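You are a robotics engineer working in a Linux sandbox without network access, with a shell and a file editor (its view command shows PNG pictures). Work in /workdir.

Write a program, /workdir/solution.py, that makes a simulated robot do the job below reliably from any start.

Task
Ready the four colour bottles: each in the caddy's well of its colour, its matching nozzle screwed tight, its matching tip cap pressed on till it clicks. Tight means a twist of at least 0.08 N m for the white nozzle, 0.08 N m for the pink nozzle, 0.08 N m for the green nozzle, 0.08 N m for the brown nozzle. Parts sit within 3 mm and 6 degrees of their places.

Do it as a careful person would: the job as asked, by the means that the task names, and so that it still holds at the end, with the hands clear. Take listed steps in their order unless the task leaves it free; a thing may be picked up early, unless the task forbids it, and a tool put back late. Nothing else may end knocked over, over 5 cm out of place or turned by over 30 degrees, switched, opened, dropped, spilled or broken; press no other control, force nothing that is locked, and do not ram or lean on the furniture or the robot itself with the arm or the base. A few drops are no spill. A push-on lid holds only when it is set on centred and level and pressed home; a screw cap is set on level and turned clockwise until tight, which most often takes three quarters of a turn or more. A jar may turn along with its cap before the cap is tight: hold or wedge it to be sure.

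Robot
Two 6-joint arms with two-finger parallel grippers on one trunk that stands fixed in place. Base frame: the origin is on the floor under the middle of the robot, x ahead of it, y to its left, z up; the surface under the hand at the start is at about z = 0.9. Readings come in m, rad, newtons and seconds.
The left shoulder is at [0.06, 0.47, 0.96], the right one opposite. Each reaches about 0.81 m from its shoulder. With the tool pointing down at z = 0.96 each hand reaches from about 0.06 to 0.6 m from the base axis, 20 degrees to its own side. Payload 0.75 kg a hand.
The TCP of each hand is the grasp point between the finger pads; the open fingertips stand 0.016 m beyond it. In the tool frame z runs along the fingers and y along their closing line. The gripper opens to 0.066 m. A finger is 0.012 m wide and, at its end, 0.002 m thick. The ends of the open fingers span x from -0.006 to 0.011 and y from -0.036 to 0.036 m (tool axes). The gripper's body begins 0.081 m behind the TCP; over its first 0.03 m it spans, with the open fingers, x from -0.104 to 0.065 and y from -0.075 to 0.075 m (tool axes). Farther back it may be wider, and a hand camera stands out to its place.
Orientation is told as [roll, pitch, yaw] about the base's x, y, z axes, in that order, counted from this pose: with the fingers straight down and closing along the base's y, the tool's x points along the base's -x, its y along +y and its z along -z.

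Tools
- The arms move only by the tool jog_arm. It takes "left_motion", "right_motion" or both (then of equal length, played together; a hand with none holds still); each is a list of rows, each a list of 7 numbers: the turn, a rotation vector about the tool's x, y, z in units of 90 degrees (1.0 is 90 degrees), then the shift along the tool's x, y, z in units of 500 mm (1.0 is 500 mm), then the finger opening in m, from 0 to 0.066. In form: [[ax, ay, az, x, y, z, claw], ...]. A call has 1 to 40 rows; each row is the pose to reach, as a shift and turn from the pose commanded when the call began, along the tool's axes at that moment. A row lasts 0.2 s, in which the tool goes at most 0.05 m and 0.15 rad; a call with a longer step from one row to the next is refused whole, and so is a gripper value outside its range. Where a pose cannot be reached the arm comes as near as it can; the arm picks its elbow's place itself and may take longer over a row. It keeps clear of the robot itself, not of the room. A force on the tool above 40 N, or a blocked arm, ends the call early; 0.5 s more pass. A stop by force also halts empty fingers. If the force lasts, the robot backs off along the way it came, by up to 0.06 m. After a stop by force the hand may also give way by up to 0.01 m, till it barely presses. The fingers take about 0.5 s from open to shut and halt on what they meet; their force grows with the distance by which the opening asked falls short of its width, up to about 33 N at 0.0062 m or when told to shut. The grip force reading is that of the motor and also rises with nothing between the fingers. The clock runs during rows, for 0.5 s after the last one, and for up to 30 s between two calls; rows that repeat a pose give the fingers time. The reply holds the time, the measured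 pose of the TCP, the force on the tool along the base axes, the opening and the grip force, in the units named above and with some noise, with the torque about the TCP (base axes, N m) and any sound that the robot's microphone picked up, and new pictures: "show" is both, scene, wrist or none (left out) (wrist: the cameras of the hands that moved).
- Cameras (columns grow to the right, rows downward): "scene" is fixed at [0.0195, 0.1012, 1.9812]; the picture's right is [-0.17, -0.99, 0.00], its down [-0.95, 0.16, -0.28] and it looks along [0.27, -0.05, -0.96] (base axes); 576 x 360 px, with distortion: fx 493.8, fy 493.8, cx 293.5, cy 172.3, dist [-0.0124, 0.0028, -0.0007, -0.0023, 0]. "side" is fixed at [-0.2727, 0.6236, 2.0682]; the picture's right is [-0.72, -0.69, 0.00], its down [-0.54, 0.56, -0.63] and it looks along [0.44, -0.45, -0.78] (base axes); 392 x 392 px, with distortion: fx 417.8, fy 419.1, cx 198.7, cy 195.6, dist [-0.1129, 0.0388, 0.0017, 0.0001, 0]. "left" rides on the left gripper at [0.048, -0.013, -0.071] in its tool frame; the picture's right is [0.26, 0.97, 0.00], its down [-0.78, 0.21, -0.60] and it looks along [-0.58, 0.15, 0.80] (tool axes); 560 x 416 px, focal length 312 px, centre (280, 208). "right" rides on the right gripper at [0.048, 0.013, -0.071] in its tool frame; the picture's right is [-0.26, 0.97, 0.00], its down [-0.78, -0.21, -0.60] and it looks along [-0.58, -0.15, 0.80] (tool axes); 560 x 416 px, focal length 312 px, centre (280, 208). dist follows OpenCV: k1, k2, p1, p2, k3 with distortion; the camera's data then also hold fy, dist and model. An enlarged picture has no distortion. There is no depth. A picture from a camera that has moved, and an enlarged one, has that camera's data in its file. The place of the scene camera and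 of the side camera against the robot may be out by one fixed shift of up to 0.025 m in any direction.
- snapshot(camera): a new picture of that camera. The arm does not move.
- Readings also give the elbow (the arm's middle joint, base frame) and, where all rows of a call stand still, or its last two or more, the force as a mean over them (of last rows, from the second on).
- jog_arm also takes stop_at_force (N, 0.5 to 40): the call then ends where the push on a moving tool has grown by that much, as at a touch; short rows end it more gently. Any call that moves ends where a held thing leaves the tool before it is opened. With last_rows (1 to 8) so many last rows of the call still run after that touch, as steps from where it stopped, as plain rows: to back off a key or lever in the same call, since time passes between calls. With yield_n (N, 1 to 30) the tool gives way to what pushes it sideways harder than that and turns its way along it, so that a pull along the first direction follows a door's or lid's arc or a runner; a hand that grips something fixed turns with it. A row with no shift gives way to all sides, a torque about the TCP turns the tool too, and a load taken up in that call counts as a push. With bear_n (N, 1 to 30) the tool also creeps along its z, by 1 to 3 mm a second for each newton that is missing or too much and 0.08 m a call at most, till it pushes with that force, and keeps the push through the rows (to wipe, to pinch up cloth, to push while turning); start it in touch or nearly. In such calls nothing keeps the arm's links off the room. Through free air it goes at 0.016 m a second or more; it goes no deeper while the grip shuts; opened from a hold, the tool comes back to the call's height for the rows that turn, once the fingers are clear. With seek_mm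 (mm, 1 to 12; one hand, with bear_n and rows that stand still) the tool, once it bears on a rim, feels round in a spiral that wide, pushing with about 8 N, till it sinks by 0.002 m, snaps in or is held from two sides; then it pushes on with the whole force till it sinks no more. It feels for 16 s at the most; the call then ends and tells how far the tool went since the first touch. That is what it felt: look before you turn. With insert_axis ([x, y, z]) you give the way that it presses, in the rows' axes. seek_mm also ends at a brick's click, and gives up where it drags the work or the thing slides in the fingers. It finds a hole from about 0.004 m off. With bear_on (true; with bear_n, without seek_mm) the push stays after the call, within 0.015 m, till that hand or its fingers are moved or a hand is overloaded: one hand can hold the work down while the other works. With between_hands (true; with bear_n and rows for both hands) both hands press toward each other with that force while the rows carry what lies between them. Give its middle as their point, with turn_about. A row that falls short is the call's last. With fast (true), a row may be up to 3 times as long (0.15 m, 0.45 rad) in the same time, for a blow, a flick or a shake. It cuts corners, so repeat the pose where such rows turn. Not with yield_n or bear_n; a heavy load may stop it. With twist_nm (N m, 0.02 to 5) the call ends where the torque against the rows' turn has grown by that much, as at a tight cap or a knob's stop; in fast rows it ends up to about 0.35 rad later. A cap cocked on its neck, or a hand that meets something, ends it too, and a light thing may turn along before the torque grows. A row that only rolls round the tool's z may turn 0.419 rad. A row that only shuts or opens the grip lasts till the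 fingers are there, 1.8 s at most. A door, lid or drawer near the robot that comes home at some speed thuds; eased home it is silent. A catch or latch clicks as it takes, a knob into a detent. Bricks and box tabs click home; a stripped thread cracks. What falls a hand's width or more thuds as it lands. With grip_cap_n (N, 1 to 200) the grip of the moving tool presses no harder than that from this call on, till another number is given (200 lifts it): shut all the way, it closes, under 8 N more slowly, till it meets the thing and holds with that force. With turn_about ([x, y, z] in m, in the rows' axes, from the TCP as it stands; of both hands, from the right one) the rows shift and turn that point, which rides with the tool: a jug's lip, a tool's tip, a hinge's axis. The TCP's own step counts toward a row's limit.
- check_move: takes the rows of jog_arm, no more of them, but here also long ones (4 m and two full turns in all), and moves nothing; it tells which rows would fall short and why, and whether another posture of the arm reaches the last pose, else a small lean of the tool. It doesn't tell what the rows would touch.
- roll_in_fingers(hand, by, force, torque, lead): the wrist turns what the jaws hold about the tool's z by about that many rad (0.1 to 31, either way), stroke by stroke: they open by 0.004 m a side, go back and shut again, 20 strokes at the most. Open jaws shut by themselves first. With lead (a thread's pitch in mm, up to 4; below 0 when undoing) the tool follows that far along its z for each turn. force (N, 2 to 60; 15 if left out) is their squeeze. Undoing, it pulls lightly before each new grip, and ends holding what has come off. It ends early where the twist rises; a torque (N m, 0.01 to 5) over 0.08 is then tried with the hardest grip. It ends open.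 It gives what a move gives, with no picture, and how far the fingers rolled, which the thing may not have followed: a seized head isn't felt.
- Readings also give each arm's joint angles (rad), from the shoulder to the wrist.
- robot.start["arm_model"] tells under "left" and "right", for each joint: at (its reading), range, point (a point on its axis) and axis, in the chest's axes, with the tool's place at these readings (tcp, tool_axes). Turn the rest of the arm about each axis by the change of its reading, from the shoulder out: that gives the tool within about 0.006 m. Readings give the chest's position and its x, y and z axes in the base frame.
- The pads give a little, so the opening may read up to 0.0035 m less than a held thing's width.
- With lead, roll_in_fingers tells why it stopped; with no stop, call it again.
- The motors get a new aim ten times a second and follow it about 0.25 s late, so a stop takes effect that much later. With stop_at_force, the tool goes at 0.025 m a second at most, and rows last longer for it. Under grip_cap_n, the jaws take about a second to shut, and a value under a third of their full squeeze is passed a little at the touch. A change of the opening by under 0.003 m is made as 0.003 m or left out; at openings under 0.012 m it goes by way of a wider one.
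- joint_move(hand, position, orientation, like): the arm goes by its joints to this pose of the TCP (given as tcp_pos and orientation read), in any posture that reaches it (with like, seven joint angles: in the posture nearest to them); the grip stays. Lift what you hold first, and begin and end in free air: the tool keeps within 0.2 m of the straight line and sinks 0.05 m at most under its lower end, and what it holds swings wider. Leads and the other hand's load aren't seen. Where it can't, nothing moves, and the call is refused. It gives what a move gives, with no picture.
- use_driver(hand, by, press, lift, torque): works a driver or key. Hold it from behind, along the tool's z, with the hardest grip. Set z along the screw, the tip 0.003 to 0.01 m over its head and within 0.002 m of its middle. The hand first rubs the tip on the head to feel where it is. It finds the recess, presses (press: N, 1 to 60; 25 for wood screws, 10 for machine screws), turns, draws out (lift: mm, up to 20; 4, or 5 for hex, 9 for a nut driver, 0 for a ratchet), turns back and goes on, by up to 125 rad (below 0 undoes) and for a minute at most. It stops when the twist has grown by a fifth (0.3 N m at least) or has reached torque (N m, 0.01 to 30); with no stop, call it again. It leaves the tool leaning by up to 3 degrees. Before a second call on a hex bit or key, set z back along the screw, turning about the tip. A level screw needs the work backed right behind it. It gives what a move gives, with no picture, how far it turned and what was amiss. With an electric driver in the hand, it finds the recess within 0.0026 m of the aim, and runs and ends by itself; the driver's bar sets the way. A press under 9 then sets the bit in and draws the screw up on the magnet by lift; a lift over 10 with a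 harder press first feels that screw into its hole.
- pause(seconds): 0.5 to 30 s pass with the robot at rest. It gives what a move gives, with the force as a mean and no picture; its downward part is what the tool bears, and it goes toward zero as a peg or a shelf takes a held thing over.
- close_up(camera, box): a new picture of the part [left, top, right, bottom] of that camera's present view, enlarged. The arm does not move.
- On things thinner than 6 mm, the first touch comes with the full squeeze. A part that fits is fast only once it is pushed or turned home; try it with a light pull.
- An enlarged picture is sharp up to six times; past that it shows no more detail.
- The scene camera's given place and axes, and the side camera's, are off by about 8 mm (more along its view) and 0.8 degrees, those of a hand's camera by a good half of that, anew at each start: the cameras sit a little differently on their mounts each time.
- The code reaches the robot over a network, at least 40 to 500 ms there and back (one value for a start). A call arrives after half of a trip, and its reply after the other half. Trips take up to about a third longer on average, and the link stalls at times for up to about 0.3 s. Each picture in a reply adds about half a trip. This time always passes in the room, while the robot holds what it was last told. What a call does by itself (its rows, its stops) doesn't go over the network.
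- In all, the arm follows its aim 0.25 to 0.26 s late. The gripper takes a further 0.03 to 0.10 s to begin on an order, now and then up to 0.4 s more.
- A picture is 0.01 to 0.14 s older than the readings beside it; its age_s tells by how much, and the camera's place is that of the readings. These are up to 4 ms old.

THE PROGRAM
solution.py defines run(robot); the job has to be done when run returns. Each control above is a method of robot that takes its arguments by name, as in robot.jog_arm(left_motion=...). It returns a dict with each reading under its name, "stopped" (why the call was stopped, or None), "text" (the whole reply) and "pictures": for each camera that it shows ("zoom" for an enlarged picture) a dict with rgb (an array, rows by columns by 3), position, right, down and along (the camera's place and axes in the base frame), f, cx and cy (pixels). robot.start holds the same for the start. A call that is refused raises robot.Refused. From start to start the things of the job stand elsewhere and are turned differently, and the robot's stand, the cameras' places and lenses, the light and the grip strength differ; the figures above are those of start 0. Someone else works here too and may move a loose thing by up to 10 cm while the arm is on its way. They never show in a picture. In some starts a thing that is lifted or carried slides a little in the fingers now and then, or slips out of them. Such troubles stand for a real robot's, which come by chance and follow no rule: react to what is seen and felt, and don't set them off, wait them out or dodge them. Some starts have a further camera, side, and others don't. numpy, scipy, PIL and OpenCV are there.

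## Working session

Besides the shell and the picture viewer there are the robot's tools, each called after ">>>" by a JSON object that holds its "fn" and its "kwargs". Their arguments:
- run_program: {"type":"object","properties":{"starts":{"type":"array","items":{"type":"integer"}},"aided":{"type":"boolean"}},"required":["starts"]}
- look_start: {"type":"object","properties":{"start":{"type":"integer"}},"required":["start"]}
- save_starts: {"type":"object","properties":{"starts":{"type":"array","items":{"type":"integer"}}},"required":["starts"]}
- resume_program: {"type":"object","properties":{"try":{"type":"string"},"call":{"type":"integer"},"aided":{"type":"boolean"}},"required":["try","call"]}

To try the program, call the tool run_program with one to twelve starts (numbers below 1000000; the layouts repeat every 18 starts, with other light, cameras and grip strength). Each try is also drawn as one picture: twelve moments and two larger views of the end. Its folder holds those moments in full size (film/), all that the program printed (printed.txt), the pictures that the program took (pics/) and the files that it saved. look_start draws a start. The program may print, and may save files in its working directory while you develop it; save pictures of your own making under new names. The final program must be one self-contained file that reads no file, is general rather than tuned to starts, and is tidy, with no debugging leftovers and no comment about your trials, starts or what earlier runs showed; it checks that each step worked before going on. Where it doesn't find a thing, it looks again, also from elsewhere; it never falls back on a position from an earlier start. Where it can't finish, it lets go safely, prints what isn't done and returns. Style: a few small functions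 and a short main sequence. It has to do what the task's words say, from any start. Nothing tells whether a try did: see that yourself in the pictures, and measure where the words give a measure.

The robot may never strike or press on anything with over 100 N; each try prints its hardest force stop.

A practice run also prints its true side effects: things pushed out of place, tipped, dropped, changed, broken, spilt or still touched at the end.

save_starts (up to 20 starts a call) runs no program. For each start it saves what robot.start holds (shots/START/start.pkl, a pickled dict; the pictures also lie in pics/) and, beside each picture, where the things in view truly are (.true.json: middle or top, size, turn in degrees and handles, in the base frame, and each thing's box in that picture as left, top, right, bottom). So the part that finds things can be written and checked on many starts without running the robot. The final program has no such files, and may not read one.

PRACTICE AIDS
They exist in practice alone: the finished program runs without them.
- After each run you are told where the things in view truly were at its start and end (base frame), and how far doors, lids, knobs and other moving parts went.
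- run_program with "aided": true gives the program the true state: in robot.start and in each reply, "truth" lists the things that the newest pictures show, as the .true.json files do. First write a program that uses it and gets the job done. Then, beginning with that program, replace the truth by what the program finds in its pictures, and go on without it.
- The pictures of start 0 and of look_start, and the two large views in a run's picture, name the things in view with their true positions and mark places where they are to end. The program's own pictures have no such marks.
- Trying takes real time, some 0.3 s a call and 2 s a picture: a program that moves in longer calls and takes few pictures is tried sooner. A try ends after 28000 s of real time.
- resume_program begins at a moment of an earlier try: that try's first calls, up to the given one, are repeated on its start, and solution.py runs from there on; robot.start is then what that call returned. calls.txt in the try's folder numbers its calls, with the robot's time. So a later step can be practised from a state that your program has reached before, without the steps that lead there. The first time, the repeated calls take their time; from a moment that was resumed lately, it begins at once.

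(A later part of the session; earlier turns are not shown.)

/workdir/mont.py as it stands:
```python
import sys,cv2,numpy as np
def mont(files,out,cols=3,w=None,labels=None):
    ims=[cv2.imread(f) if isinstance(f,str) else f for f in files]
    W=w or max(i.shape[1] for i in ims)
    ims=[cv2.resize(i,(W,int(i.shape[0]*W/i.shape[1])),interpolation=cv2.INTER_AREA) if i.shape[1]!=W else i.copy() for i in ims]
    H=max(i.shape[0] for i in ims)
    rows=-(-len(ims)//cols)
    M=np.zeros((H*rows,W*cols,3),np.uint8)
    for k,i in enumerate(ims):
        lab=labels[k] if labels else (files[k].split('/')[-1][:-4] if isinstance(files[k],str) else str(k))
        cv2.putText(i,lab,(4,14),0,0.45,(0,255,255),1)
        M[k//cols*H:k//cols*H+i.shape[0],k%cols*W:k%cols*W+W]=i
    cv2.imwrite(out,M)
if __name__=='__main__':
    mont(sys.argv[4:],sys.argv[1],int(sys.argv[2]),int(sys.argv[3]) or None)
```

>>> {"fn": "resume_program", "kwargs": {"try": "017_start0", "call": 171, "aided": true}}

```text
start 0: the program ran to its end; ended at 292 s after 67 calls; force stops 0; side effects: none; picture: runs/023_start0/film.png
truly, at the start (base frame, m): colour caddy middle [0.389, -0.008, 0.921], turned -96.0 degrees; white squeeze bottle middle [0.4, 0.24, 0.967], turned -100.0 degrees; pink squeeze bottle middle [0.31, 0.24, 0.967], turned -92.0 degrees; green squeeze bottle middle [0.33, 0.321, 0.967], turned -7.0 degrees; brown squeeze bottle middle [0.4, 0.33, 0.967], turned -76.0 degrees; white nozzle middle [0.395, -0.31, 0.93], turned -90.0 degrees; pink nozzle middle [0.247, -0.298, 0.911], turned -168.0 degrees; green nozzle middle [0.324, -0.461, 0.915], turned 114.0 degrees; brown nozzle middle [0.387, -0.26, 0.93], turned -90.0 degrees; white tip cap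 middle [0.343, -0.282, 0.914], turned -55.0 degrees; pink tip cap middle [0.265, -0.093, 0.906], turned 117.0 degrees; green tip cap middle [0.478, -0.271, 0.906], turned 74.0 degrees; brown tip cap middle [0.315, -0.31, 0.917], turned -90.0 degrees; nozzle board middle [0.355, -0.285, 0.907], turned -90.0 degrees; digital scale tare button middle [0.544, 0.48, 0.919], slid to -0.0 (shut 0.0, open 0.002); bottle board middle [0.355, 0.285, 0.904], turned -90.0 degrees
truly, at the end (base frame, m): colour caddy middle [0.389, -0.008, 0.921], turned -96.0 degrees; white squeeze bottle middle [0.4, 0.24, 0.967], turned -100.0 degrees; pink squeeze bottle middle [0.31, 0.24, 0.967], turned -92.0 degrees; green squeeze bottle middle [0.33, 0.321, 0.967], turned -7.0 degrees; brown squeeze bottle middle [0.385, -0.11, 0.971], turned 170.0 degrees; white nozzle middle [0.394, -0.311, 0.93], turned -90.0 degrees; pink nozzle middle [0.247, -0.298, 0.911], turned -168.0 degrees; green nozzle middle [0.324, -0.461, 0.915], turned 114.0 degrees; brown nozzle middle [0.385, -0.11, 1.041], turned 118.0 degrees; white tip cap middle [0.342, -0.284, 0.915], turned -137.0 degrees; pink tip cap middle [0.265, -0.093, 0.906], turned 117.0 degrees; brown tip cap middle [0.385, -0.11, 1.062], turned -43.0 degrees; colour bottle leaflet middle [0.585, 0.013, 1.033], turned -89.0 degrees; nozzle board middle [0.354, -0.286, 0.907], turned -90.0 degrees; bottle board middle [0.355, 0.285, 0.904], turned -90.0 degrees; digital scale tare button middle [0.544, 0.48, 0.919], slid to -0.0 (shut 0.0, open 0.002)
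truly, parts that move: digital scale tare button slides from 0 (shut) to 2 (open) mm: -0 at the start, -0 to -0 on the way, -0 at the end
```

```bash
cd /workdir; d=$(ls -d runs/* | tail -1); echo $d; cat $d/log.txt | tail -n +8; tail -1 $d/calls.txt; python3 mont.py v/m.png 5 320 $(ls $d/d0*.jpg | tail -5)
```

```text
runs/023_start0
cap gripped 1.0 [ 319.4 -314.   908.5] [-0.016  0.003  1.   ] moved [-0.  -1.   0.1]
lift t 262.3 p [ 324.  -312.8 1060.6] F [-0.8, 1.2, -0.8] M [0.01, -0.02, -0.04] w 0.0118 33.3 None  ('brown tip cap', [0.316, -0.311, 1.052], -90.0, 0)
cap lifted 0.95 [ 319.9 -314.  1043.1] [0.002 0.01  1.   ] moved [0.1 0.3 0.2]
cap over 0.96 [ 389.1 -114.  1069.3] [-0.01  -0.015  1.   ] moved [-0.  -0.4  0.2]
n 0.96 [ 389.6 -113.8 1018.3] [-0.004  0.002  1.   ] moved [-0.3  0.1 -0. ]
269.1
down 0.044 t 270.3 p [ 392.2 -109.8 1077.9] F [4.3, 3.5, 2.2] M [-0.05, 0.0, 0.0] w 0.0118 33.2 None  ('brown tip cap', [0.385, -0.11, 1.07], -50.0, 1)
down 0.040 t 271.7 p [ 392.7 -109.2 1071.3] F [4.7, 4.0, 2.5] M [-0.03, 0.01, 0.03] w 0.0118 33.0 None  ('brown tip cap', [0.386, -0.11, 1.064], -50.0, 2)
down 0.036 t 273.1 p [ 392.8 -109.2 1070.8] F [4.5, 4.4, 5.1] M [-0.05, 0.0, -0.05] w 0.0118 32.7 None  ('brown tip cap', [0.386, -0.11, 1.063], -50.0, 1)
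down 0.032 t 274.5 p [ 392.4 -109.5 1070.6] F [3.3, 4.6, 7.3] M [-0.01, 0.04, -0.05] w 0.0118 32.5 None  ('brown tip cap', [0.385, -0.11, 1.063], -50.0, 1)
down 0.028 t 275.8 p [ 391.9 -110.1 1070.9] F [3.1, 3.1, 9.4] M [-0.08, 0.03, 0.0] w 0.0118 32.9 None  ('brown tip cap', [0.385, -0.11, 1.063], -50.0, 0)
down 0.024 t 277.2 p [ 392.1 -110.  1070.9] F [2.2, 2.8, 11.4] M [-0.09, 0.05, -0.01] w 0.0118 32.5 None  ('brown tip cap', [0.385, -0.11, 1.063], -50.0, 0)
down 0.020 t 278.6 p [ 392.  -110.1 1070.8] F [2.7, 2.5, 13.3] M [-0.09, 0.07, -0.02] w 0.0118 33.0 None  ('brown tip cap', [0.385, -0.11, 1.063], -50.0, 1)
down 0.016 t 279.9 p [ 392.1 -110.3 1070.7] F [-1.2, 0.0, 18.6] M [-0.07, -0.02, -0.02] w 0.0118 33.2 None  ('brown tip cap', [0.385, -0.11, 1.063], -50.0, 2)
down 0.012 t 281.4 p [ 392.1 -110.3 1069.7] F [1.6, 1.6, 20.5] M [-0.16, 0.08, -0.02] w 0.0118 32.8 None heard: snap ('brown tip cap', [0.385, -0.111, 1.062], -50.0, 2)
down 0.008 t 282.7 p [ 392.4 -110.1 1069.5] F [1.0, 0.9, 24.4] M [-0.17, 0.05, 0.01] w 0.0118 32.8 None  ('brown tip cap', [0.385, -0.11, 1.062], -50.0, 2)
down 0.004 t 284.1 p [ 393.1 -109.5 1068. ] F [1.1, 1.3, 26.1] M [-0.12, 0.11, 0.0] w 0.0118 32.9 None  ('brown tip cap', [0.386, -0.11, 1.062], -49.0, 1)
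down -0.000 t 285.5 p [ 393.6 -109.1 1064. ] F [1.2, 2.1, 26.4] M [-0.11, 0.05, -0.02] w 0.0118 32.9 None  ('brown tip cap', [0.387, -0.11, 1.062], -46.0, 0)
down -0.004 t 286.8 p [ 394.  -108.8 1060.8] F [0.7, 2.3, 27.4] M [-0.15, 0.11, -0.06] w 0.0118 33.0 None  ('brown tip cap', [0.387, -0.109, 1.062], -44.0, 1)
down -0.008 t 288.2 p [ 393.3 -108.9 1058.7] F [1.1, 1.7, 26.6] M [-0.09, 0.12, -0.02] w 0.0111 32.6 None  ('brown tip cap', [0.386, -0.11, 1.062], -43.0, 0)
cap on 0.42 [ 387.1 -116.4 1047.5] [-0.152  0.281  0.948] moved [-4.3 -4.4  6.4]
end t 292.1 p [ 393.6 -108.8 1084.6] F [-3.0, -3.8, -1.6] M [0.04, -0.03, 0.0] w 0.0301 0.0 None  ('brown squeeze bottle', [0.385, -0.11, 0.971], 170.0, 0) ('brown nozzle', [0.385, -0.11, 1.041], 118.0, 0) ('brown tip cap', [0.385, -0.11, 1.062], -43.0, 0)
238 292.1 s jog_arm[ WARN:0@0.011] global loadsave.cpp:275 findDecoder imread_('runs/023_start0/d005_cap'): can't open/read file: check file path/integrity
[ WARN:0@0.011] global loadsave.cpp:275 findDecoder imread_('gripped.jpg'): can't open/read file: check file path/integrity
[ WARN:0@0.011] global loadsave.cpp:275 findDecoder imread_('runs/023_start0/d006_cap'): can't open/read file: check file path/integrity
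[ WARN:0@0.011] global loadsave.cpp:275 findDecoder imread_('lifted.jpg'): can't open/read file: check file path/integrity
[ WARN:0@0.011] global loadsave.cpp:275 findDecoder imread_('runs/023_start0/d007_cap'): can't open/read file: check file path/integrity
[ WARN:0@0.011] global loadsave.cpp:275 findDecoder imread_('over.jpg'): can't open/read file: check file path/integrity
[ WARN:0@0.013] global loadsave.cpp:275 findDecoder imread_('runs/023_start0/d009_cap'): can't open/read file: check file path/integrity
[ WARN:0@0.013] global loadsave.cpp:275 findDecoder imread_('on.jpg'): can't open/read file: check file path/integrity
Traceback (most recent call last):
  File "/workdir/mont.py", line 15, in <module>
    mont(sys.argv[4:],sys.argv[1],int(sys.argv[2]),int(sys.argv[3]) or None)
    ~~~~^^^^^^^^^^^^^^^^^^^^^^^^^^^^^^^^^^^^^^^^^^^^^^^^^^^^^^^^^^^^^^^^^^^^
  File "/workdir/mont.py", line 5, in mont
    ims=[cv2.resize(i,(W,int(i.shape[0]*W/i.shape[1])),interpolation=cv2.INTER_AREA) if i.shape[1]!=W else i.copy() for i in ims]
                                                                                        ^^^^^^^
AttributeError: 'NoneType' object has no attribute 'shape'
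```

View /workdir/v/m.png

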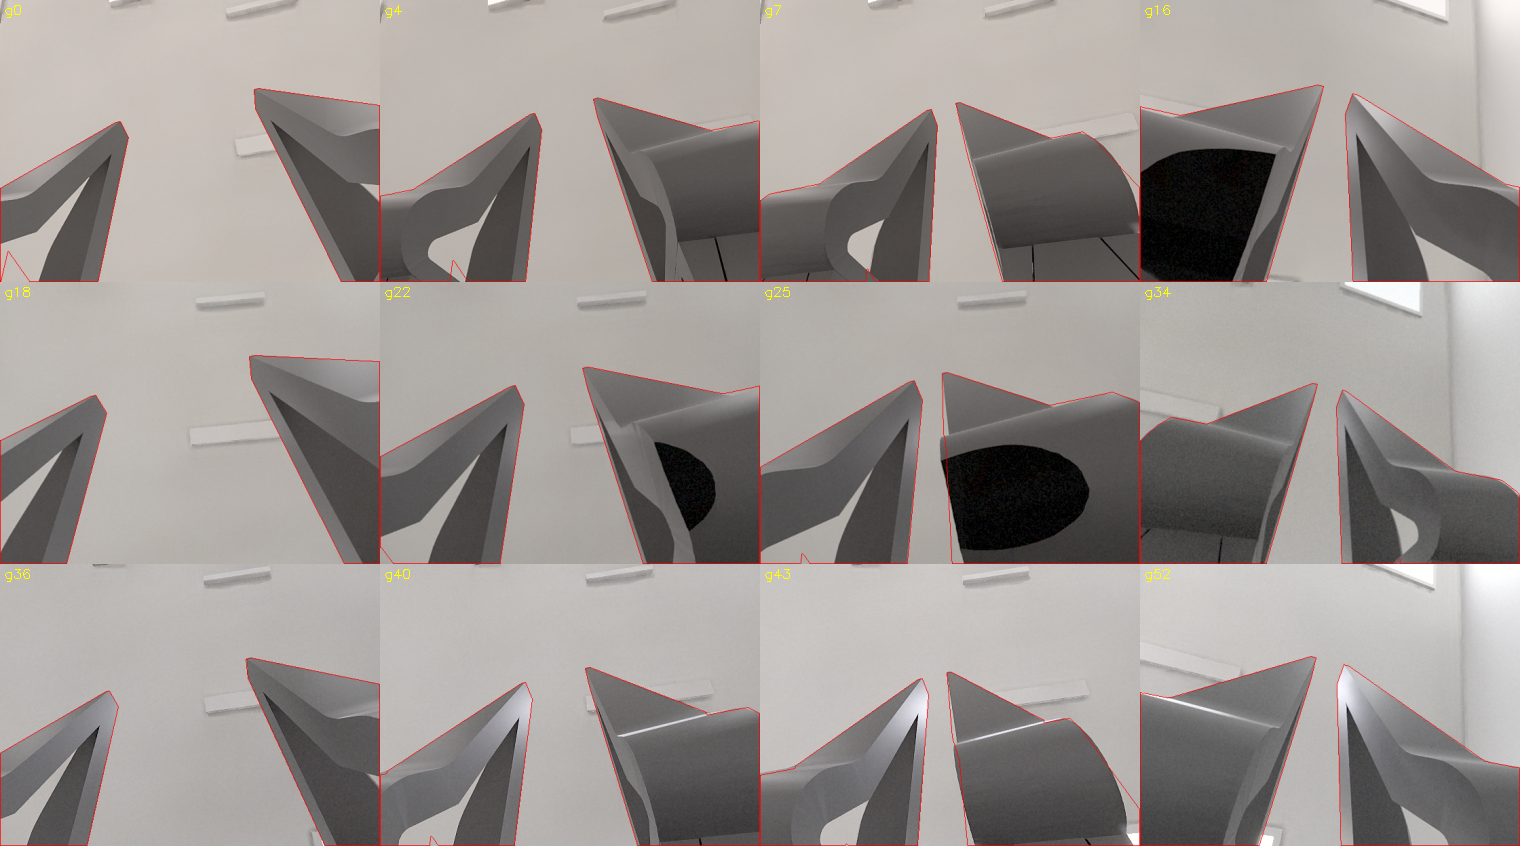

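```bash
cd /workdir && ls && ls src dev runs && wc -l src/*.py dev/*.py && cat build.sh
```

```text
__pycache__
build.sh
dev
mont.py
pics
plot.py
reach.py
runs
shots
solution.py
src
start0
tools_truth.py
v
dev:
__pycache__
an1.py
an2.py
an3.py
an4.py
an5.py
an6.py
an7.py
an8.py
an9.py
base.py
e1.py
e10.py
e2.py
e3.py
e4.py
e5.py
e6.py
e7.py
e8.py
e9.py
fing.py
fit.py
head.py
ph.py
prof.py
setup.py
t1.py

runs:
002_start5
003_start0
004_start0
004_start1
004_start3
005_start0
006_start1
006_start6
007_start0
008_start0
009_start0
010_start0
011_start0
012_start0
013_start0
014_start0
015_start0
016_start0
017_start0
018_start0
019_start0
020_start0
021_start0
022_start0
022_start21
022_start42
023_start0

src:
a_geometry.py
b_views.py
b_views2.py
c_arm.py
d_calib.py
  137 src/a_geometry.py
  213 src/b_views.py
   77 src/b_views2.py
  133 src/c_arm.py
   86 src/d_calib.py
   22 dev/an1.py
   37 dev/an2.py
   24 dev/an3.py
    6 dev/an4.py
   44 dev/an5.py
   63 dev/an6.py
   40 dev/an7.py
   14 dev/an8.py
   12 dev/an9.py
   64 dev/base.py
   25 dev/e1.py
   10 dev/e10.py
   12 dev/e2.py
   13 dev/e3.py
   26 dev/e4.py
    6 dev/e5.py
   19 dev/e6.py
   13 dev/e7.py
   20 dev/e8.py
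   32 dev/e9.py
   39 dev/fing.py
   47 dev/fit.py
   45 dev/head.py
   54 dev/ph.py
   52 dev/prof.py
   11 dev/setup.py
   38 dev/t1.py
 1434 total
#!/bin/bash
# build.sh experiment.py... : library + development helpers + the experiment
cd /workdir; cat src/[a-y]_*.py dev/head.py "$@" > solution.py; python3 -m py_compile solution.py
```

```bash
cd /workdir && cat src/a_geometry.py src/b_views.py
```

```text
"""Ready four colour bottles: bottles into the caddy, nozzles screwed tight, tip caps clicked on.

Each hand is first calibrated on its own fingers and on the caddy. Things are found by fitting
their shapes to the pictures of the hand cameras, and are looked at again before and after each step.
Lengths are in m, angles in rad, poses are 4 x 4 matrices in the base frame.
"""
import itertools

import cv2
import numpy as np
from numpy.linalg import inv, norm
from scipy.optimize import least_squares
from scipy.spatial.transform import Rotation

X, Y, UP = np.eye(3)
DEG = np.pi / 180
COLOURS = ("white", "pink", "green", "brown")
TABLE = 0.9


class Trouble(Exception):
    """A step did not work out."""


# ---------------------------------------------------------------- geometry

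def unit(v):
    return np.asarray(v, float) / norm(v, axis=-1, keepdims=True)


def turn(vector):
    return cv2.Rodrigues(np.asarray(vector, float))[0]


def rotvec(R):
    return Rotation.from_matrix(R).as_rotvec()


def pose(R=np.eye(3), p=(0, 0, 0)):
    T = np.eye(4)
    T[:3, :3], T[:3, 3] = R, p
    return T


def apply(T, points):
    return np.asarray(points) @ T[:3, :3].T + T[:3, 3]


def shifted(T, by):
    return pose(T[:3, :3], T[:3, 3] + by)


def nudged(T, step):
    """T turned by step[:3] about its own origin and shifted by step[3:]."""
    return pose(turn(step[:3]) @ T[:3, :3], T[:3, 3] + step[3:])


def between(A, B):
    """The step that nudges A into B."""
    return np.r_[rotvec(B[:3, :3] @ A[:3, :3].T), B[:3, 3] - A[:3, 3]]


def line(A, B, step, arc):
    """Poses from A (left out) to B, no farther apart than this step and arc."""
    way = between(A, B)
    count = int(max(norm(way[:3]) / arc, norm(way[3:]) / step)) + 1
    return [nudged(A, way * k / count) for k in range(1, count + 1)]


def angle(a, b):
    return np.arccos(np.clip(unit(a) @ unit(b), -1, 1))


def heading(azimuth):
    return np.array([np.cos(azimuth), np.sin(azimuth), 0])


def frame(axis, p=(0, 0, 0)):
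    """A pose whose z is the given axis."""
    z = unit(axis)
    x = unit(np.cross(Y if abs(z[1]) < 0.9 else X, z))
    return pose(np.stack([x, np.cross(z, x), z], 1), p)


def leaning(azimuth, tilt, roll=0.0):
    """Axes of a tool whose fingers lean from straight down toward the azimuth."""
    return turn(UP * azimuth) @ turn(Y * (np.pi - tilt)) @ turn(UP * roll)


# ---------------------------------------------------------------- kinematics

UPPER_ARM, FOREARM, HAND = np.array([0.0596, 0, 0.3]), 0.3, 0.1997
LOWEST = np.array([-3.054, -1.815, 0.035, -3.054, -1.832, -3.054])
HIGHEST = np.array([3.054, 1.221, 3.106, 3.054, 2.199, 3.054])


def forward(shoulder, q, links=False):
    """The tool's pose at these joint angles; with links, also the elbow and the wrist."""
    upper = turn(UP * q[0]) @ turn(Y * q[1])
    fore = upper @ turn(Y * q[2])
    R = fore @ turn(UP * q[3]) @ turn(Y * q[4]) @ turn(UP * q[5])
    elbow = shoulder + upper @ UPPER_ARM
    wrist = elbow + fore[:, 2] * FOREARM
    T = pose(R, wrist + R[:, 2] * HAND)
    return (T, elbow, wrist) if links else T


def inverse(shoulder, T, like=None, margin=0.0):
    """Joint angles for a pose, with the wrist posture nearest to like; None if out of reach."""
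    wrist = T[:3, 3] - T[:3, 2] * HAND - shoulder
    upper, crank = norm(UPPER_ARM), np.arctan2(UPPER_ARM[0], UPPER_ARM[2])
    bend = (wrist @ wrist - upper ** 2 - FOREARM ** 2) / (2 * upper * FOREARM)
    if abs(bend) > 1:
        return None
    bend, swing = np.arccos(bend), np.arctan2(wrist[1], wrist[0])
    lift = (np.arctan2(norm(wrist[:2]), wrist[2]) - crank
            - np.arctan2(FOREARM * np.sin(bend), upper + FOREARM * np.cos(bend)))
    M = (turn(UP * swing) @ turn(Y * (lift + bend + crank))).T @ T[:3, :3]
    ways = [np.array([swing, lift, bend + crank, np.arctan2(s * M[1, 2], s * M[0, 2]),
                      s * np.arccos(np.clip(M[2, 2], -1, 1)), np.arctan2(s * M[2, 1], -s * M[2, 0])])
            for s in (1, -1)]
    ways = [q for q in ways if (q > LOWEST + margin).all() and (q < HIGHEST - margin).all()]
    return min(ways, key=lambda q: abs(q[3]) if like is None else norm(q - like), default=None)


def sag(shoulder, q):
    """How far the soft joints hang below their command under the arm's own weight."""
    T, elbow, wrist = forward(shoulder, q, links=True)
    ahead = heading(q[0])
    hand = (T[:3, :3] @ [-0.01, 0, 0.08]) * 0.7
    at_elbow = (wrist - elbow) * 1.075 + hand
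    at_shoulder = (elbow - shoulder) * 2.0 + at_elbow
    torque = 9.81 * np.cross(hand, -UP)
    roll = unit(wrist - elbow)
    pitch = turn(roll * q[3]) @ np.cross(UP, ahead)
    return np.array([0, 0.030 * at_shoulder @ ahead, 0.034 * at_elbow @ ahead,
                     0.015 * torque @ roll, 0.012 * torque @ pitch, 0])


# ---------------------------------------------------------------- pictures and edge fitting

def camera_pose(picture):
    axes = np.stack([picture["right"], picture["down"], picture["along"]], 1)
    return pose(Rotation.from_matrix(axes).as_matrix(), picture["position"])


class View:
    """A picture, the pose of its camera, and the pixels that no finger hides."""

    def __init__(self, picture, T):
        self.image = cv2.GaussianBlur(np.asarray(picture["rgb"], np.float32), (0, 0), 0.7)
        self.f, self.centre, self.T = picture["f"], np.array([picture["cx"], picture["cy"]]), T
        self.free = np.ones(self.image.shape[:2], np.float32)
        self.free[:2] = self.free[-2:] = self.free[:, :2] = self.free[:, -2:] = 0

    def project(self, points, T=None):
        T = self.T if T is None else T
        local = (np.asarray(points) - T[:3, 3]) @ T[:3, :3]
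        return self.centre + self.f * local[..., :2] / np.maximum(local[..., 2:], 0.005)

    def hit(self, pixel, height):
        """Where the ray through a pixel meets the level plane at this height."""
        ray = self.T[:3, :3] @ np.r_[(np.asarray(pixel) - self.centre) / self.f, 1]
        return self.T[:3, 3] + ray * (height - self.T[2, 3]) / min(ray[2], -1e-6)

    def hide(self, points):
        """Mark what lies behind the hull of these points as hidden."""
        hull = cv2.convexHull(np.clip(self.project(points), -2e4, 2e4).astype(np.int32))
        cv2.fillConvexPoly(self.free, hull, 0)
        cv2.polylines(self.free, [hull], True, 0, int(3 + self.f / 200))

    def sees(self, pixels):
        return sample(self.free, pixels) > 0.99

    def normals(self, points, tangents, T=None):
        pixels = self.project(points, T)
        along = unit(self.project(points + 1e-5 * tangents, T) - pixels + 1e-12)
        return pixels, along[:, ::-1] * [-1, 1]

    def edges(self, pixels, normals, reach):
        """The likeliest colour edge across each outline point: its pixel and its strength."""
        steps = np.arange(-reach - 1, reach + 1.01, 0.5)
        profile = sample(self.image, pixels[:, None] + steps[:, None] * normals[:, None])
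        slope, steps = norm(profile[:, 2:] - profile[:, :-2], axis=-1), steps[1:-1]
        before, here, after = slope[:, :-2], slope[:, 1:-1], slope[:, 2:]
        score = np.sqrt(here) * (here >= before) * (here >= after) * np.exp(-0.5 * (steps[1:-1] / reach) ** 2)
        best = np.arange(len(pixels)), score.argmax(1)
        a, b, c = before[best], here[best], after[best]
        offset = steps[1:-1][best[1]] + 0.5 * np.clip(0.5 * (a - c) / np.minimum(a - 2 * b + c, -1e-6), -1, 1)
        found = pixels + offset[:, None] * normals
        return found, b * (score[best] > 0) * self.sees(found)


def sample(image, pixels):
    """The image's values at pixel positions; zero outside it."""
    flat = np.asarray(pixels, np.float32).reshape(-1, 2) - 0.5
    grid = np.resize(flat, (-(-len(flat) // 512), 512, 2))
    values = cv2.remap(image, grid, None, cv2.INTER_LINEAR).reshape(-1, *image.shape[2:])
    return values[:len(flat)].reshape(*np.shape(pixels)[:-1], *image.shape[2:])


def tones(rgb):
    """Brightness, red against green, and green against blue; the light only shifts these."""
    logs = np.log(np.asarray(rgb, np.float32) + 8)
    return logs @ np.array([[0.17, 2, 0], [0.17, -2, 1.5], [0.17, 0, -1.5]], np.float32)


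def solve(residuals, size, scale):
    return least_squares(residuals, np.zeros(size), loss="cauchy", f_scale=scale, x_scale=0.01, max_nfev=8).x


class Trace:
    """Outline points of a shape, and the edges found for them in one view."""

    def __init__(self, view, points, pixels, normals, reach, weakest=4):
        found, strength = view.edges(pixels, normals, reach)
        keep = strength > weakest
        self.view, self.shown = view, int(view.sees(pixels).sum())
        self.points, self.found, self.normals = points[keep], found[keep], normals[keep]

    def misses(self, T, camera=None):
        """Distances in pixels between those edges and the shape at pose T."""
        return ((self.view.project(apply(T, self.points), camera) - self.found) * self.normals).sum(1)


def trace_edges(view, T, points, tangents, reach, camera=None, weakest=4):
    return Trace(view, points, *view.normals(apply(T, points), tangents @ T[:3, :3].T, camera), reach, weakest)


# ---------------------------------------------------------------- the fingers

FINGER_END = np.array([0.0029, 0, 0.0163])


def finger_edges(opening):
    """Points and directions, in the tool frame, of the straight edges at the ends of both fingers."""
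    lines = (([0.0049, 0.0023, 0], [0.2103, 0.4236, -1], np.linspace(0.001, 0.022, 12)),
             ([-0.0049, 0, 0], [-0.3494, 0.097, -1], np.linspace(0.001, 0.04, 16)),
             ([-0.0049, 0, 0], [1, 0, 0], np.linspace(0.0015, 0.0085, 8)))
    points = np.vstack([FINGER_END + Y * opening / 2 + a + np.outer(t, d) for a, d, t in lines])
    tangents = np.vstack([np.tile(d, (len(t), 1)) for a, d, t in lines])
    return np.vstack([points, points * [1, -1, 1]]), np.vstack([tangents, tangents * [1, -1, 1]])


BLADE = np.array([(-4.9, 0, 0), (4.9, 0, 0), (-4.9, 2.3, 0), (4.9, 2.3, 0),
                  (-31, 7.3, -75), (-31, 11.5, -75), (16, 4.8, -53), (16, 24.7, -53)]) / 1000
KNUCKLE = np.array([(18 + 6.7 * np.cos(a), y, -64.7 + 6.7 * np.sin(a)) for a in np.arange(7) * 30 * DEG
                    for y in (7.7, 25.7)] + [(x, y, -96) for x in (-20, 25) for y in (9, 25.7)]) / 1000


def finger(block, opening, side):
    return (FINGER_END + Y * opening / 2 + block) * [1, side, 1]


def hide_fingers(view, tool, opening):
    for side, block in itertools.product((1, -1), (BLADE, KNUCKLE)):
        view.hide(apply(tool, finger(block, opening, side)))


def fit_mount(mount, shots):
    """The camera's true pose in the tool frame from (view, opening) pairs, and the share of edges that fit."""
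    view, opening = shots[0]
    points, tangents = finger_edges(opening)
    across = 5 * view.normals(points, tangents, mount)[1]
    shifts = np.array(list(itertools.product(np.arange(-0.018, 0.0181, 0.0015), repeat=3)))
    pixels, grey = view.project(points - shifts[:, None], mount), view.image.max(2)
    sides = sample(grey, pixels + across), sample(grey, pixels - across)
    contrast = np.clip(abs(sides[0] - sides[1]), 0, 60) * (np.minimum(*sides) < 80)
    step = np.r_[0, 0, 0, shifts[(contrast.sum(1) - 5e5 * (shifts ** 2).sum(1)).argmax()]]
    for reach in (8, 5, 3, 2):
        traces = [trace_edges(v, np.eye(4), *finger_edges(w), reach, nudged(mount, step), 15) for v, w in shots]

        def misses(x):
            return np.concatenate([t.misses(np.eye(4), nudged(mount, step + x)) for t in traces])

        step = step + solve(lambda x: np.r_[misses(x), 30 * (step + x)], 6, reach / 4)
    return nudged(mount, step), (abs(misses(np.zeros(6))) < 0.7).sum() / len(points) / len(shots)


# ---------------------------------------------------------------- the caddy

CADDY_SIZE, WELL_RADIUS = np.array([0.288, 0.09, 0.042]), 0.0232
WELLS = {colour: np.array([(k - 1.5) * 0.068, 0.0072, 0]) for k, colour in enumerate(COLOURS)}
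LABEL_SIZE, LABEL_SHIFT = (0.048, 0.017), -0.0395 * Y
LABEL_RGB = dict(white=(215, 208, 205), pink=(200, 95, 130), green=(100, 150, 80), brown=(88, 65, 56))


def rectangle(centre, width, depth, step):
    points, tangents = [], []
    for along, out, length, gap in ((X, Y, width, depth), (Y, X, depth, width)):
        count = round(length / step)
        for t, side in itertools.product((np.arange(count) + 0.5) / count - 0.5, (0.5, -0.5)):
            points.append(centre + along * t * length + out * side * gap)
            tangents.append(along)
    return np.array(points), np.array(tangents)


def caddy_edges():
    """Points and directions of the edges on the caddy's top, whose middle is the origin."""
    ring = np.array([heading(a) for a in np.arange(24) * 15 * DEG])
    lines = [rectangle(np.zeros(3), *CADDY_SIZE[:2], 0.0075)]
    for well in WELLS.values():
        lines += [(well + WELL_RADIUS * ring - 0.002 * UP, np.cross(UP, ring)),
                  rectangle(well + LABEL_SHIFT, *LABEL_SIZE, 0.004)]
    return [np.vstack(part) for part in zip(*lines)]


def caddy_spots():
    """Points on the caddy's top and the tones expected there."""
    spots = [((x, y, 0), (178, 138, 90)) for x in np.linspace(-0.136, 0.136, 5) for y in (-0.03, 0.005, 0.036)]
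    for colour, well in WELLS.items():
        spots += [(well + 0.012 * heading(a * DEG), (72, 52, 34)) for a in (30, 150, 270)]
        spots += [(well + LABEL_SHIFT + x * X, LABEL_RGB[colour]) for x in (-0.012, 0.012)]
    return np.array([s[0] for s in spots]), tones([s[1] for s in spots])


CADDY_EDGES, CADDY_SPOTS = caddy_edges(), caddy_spots()


def caddy_pose(x, y, yaw):
    return pose(turn(UP * yaw), (x, y, TABLE + CADDY_SIZE[2]))


def search_caddy(view, middle, span, yaws):
    """The caddy's pose within span of middle at which the colours match best, and the match (0 to 1)."""
    spots, expected = CADDY_SPOTS
    steps = np.arange(-span, span + 1e-6, 0.006)
    places = np.array([(middle[0] + x, middle[1] + y, 0) for x in steps for y in steps])
    image, best = tones(view.image), (None, -1.0)
    for yaw in yaws:
        pixels = view.project(places[:, None] + apply(caddy_pose(0, 0, yaw), spots))
        seen = view.sees(pixels)[..., None]
        count = seen.sum(1, keepdims=True) + 1e-6
        a, b = ((t - (t * seen).sum(1, keepdims=True) / count) * seen for t in (sample(image, pixels), expected))
        match = (a * b).sum((1, 2)) / np.sqrt((a * a).sum((1, 2)) * (b * b).sum((1, 2)) + 1e-6)
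        match *= np.minimum(count.ravel() / (0.7 * len(spots)), 1)
        if match.max() > best[1]:
            best = caddy_pose(*places[match.argmax(), :2], yaw), match.max()
    return best


def trace_caddy(view, caddy):
    """Let the caddy's edges settle on a view whose camera pose is rough; None if they do not fit."""
    for reach in (10, 7, 5, 3, 2, 1.5):
        trace = trace_edges(view, caddy, *CADDY_EDGES, reach)
        if len(trace.points) < 60:
            return None
        caddy = nudged(caddy, solve(lambda x: trace.misses(nudged(caddy, x)), 6, reach / 4))
    good = (abs(trace.misses(caddy)) < 0.6).sum()
    return trace if good > max(120, 0.62 * trace.shown) else None
```

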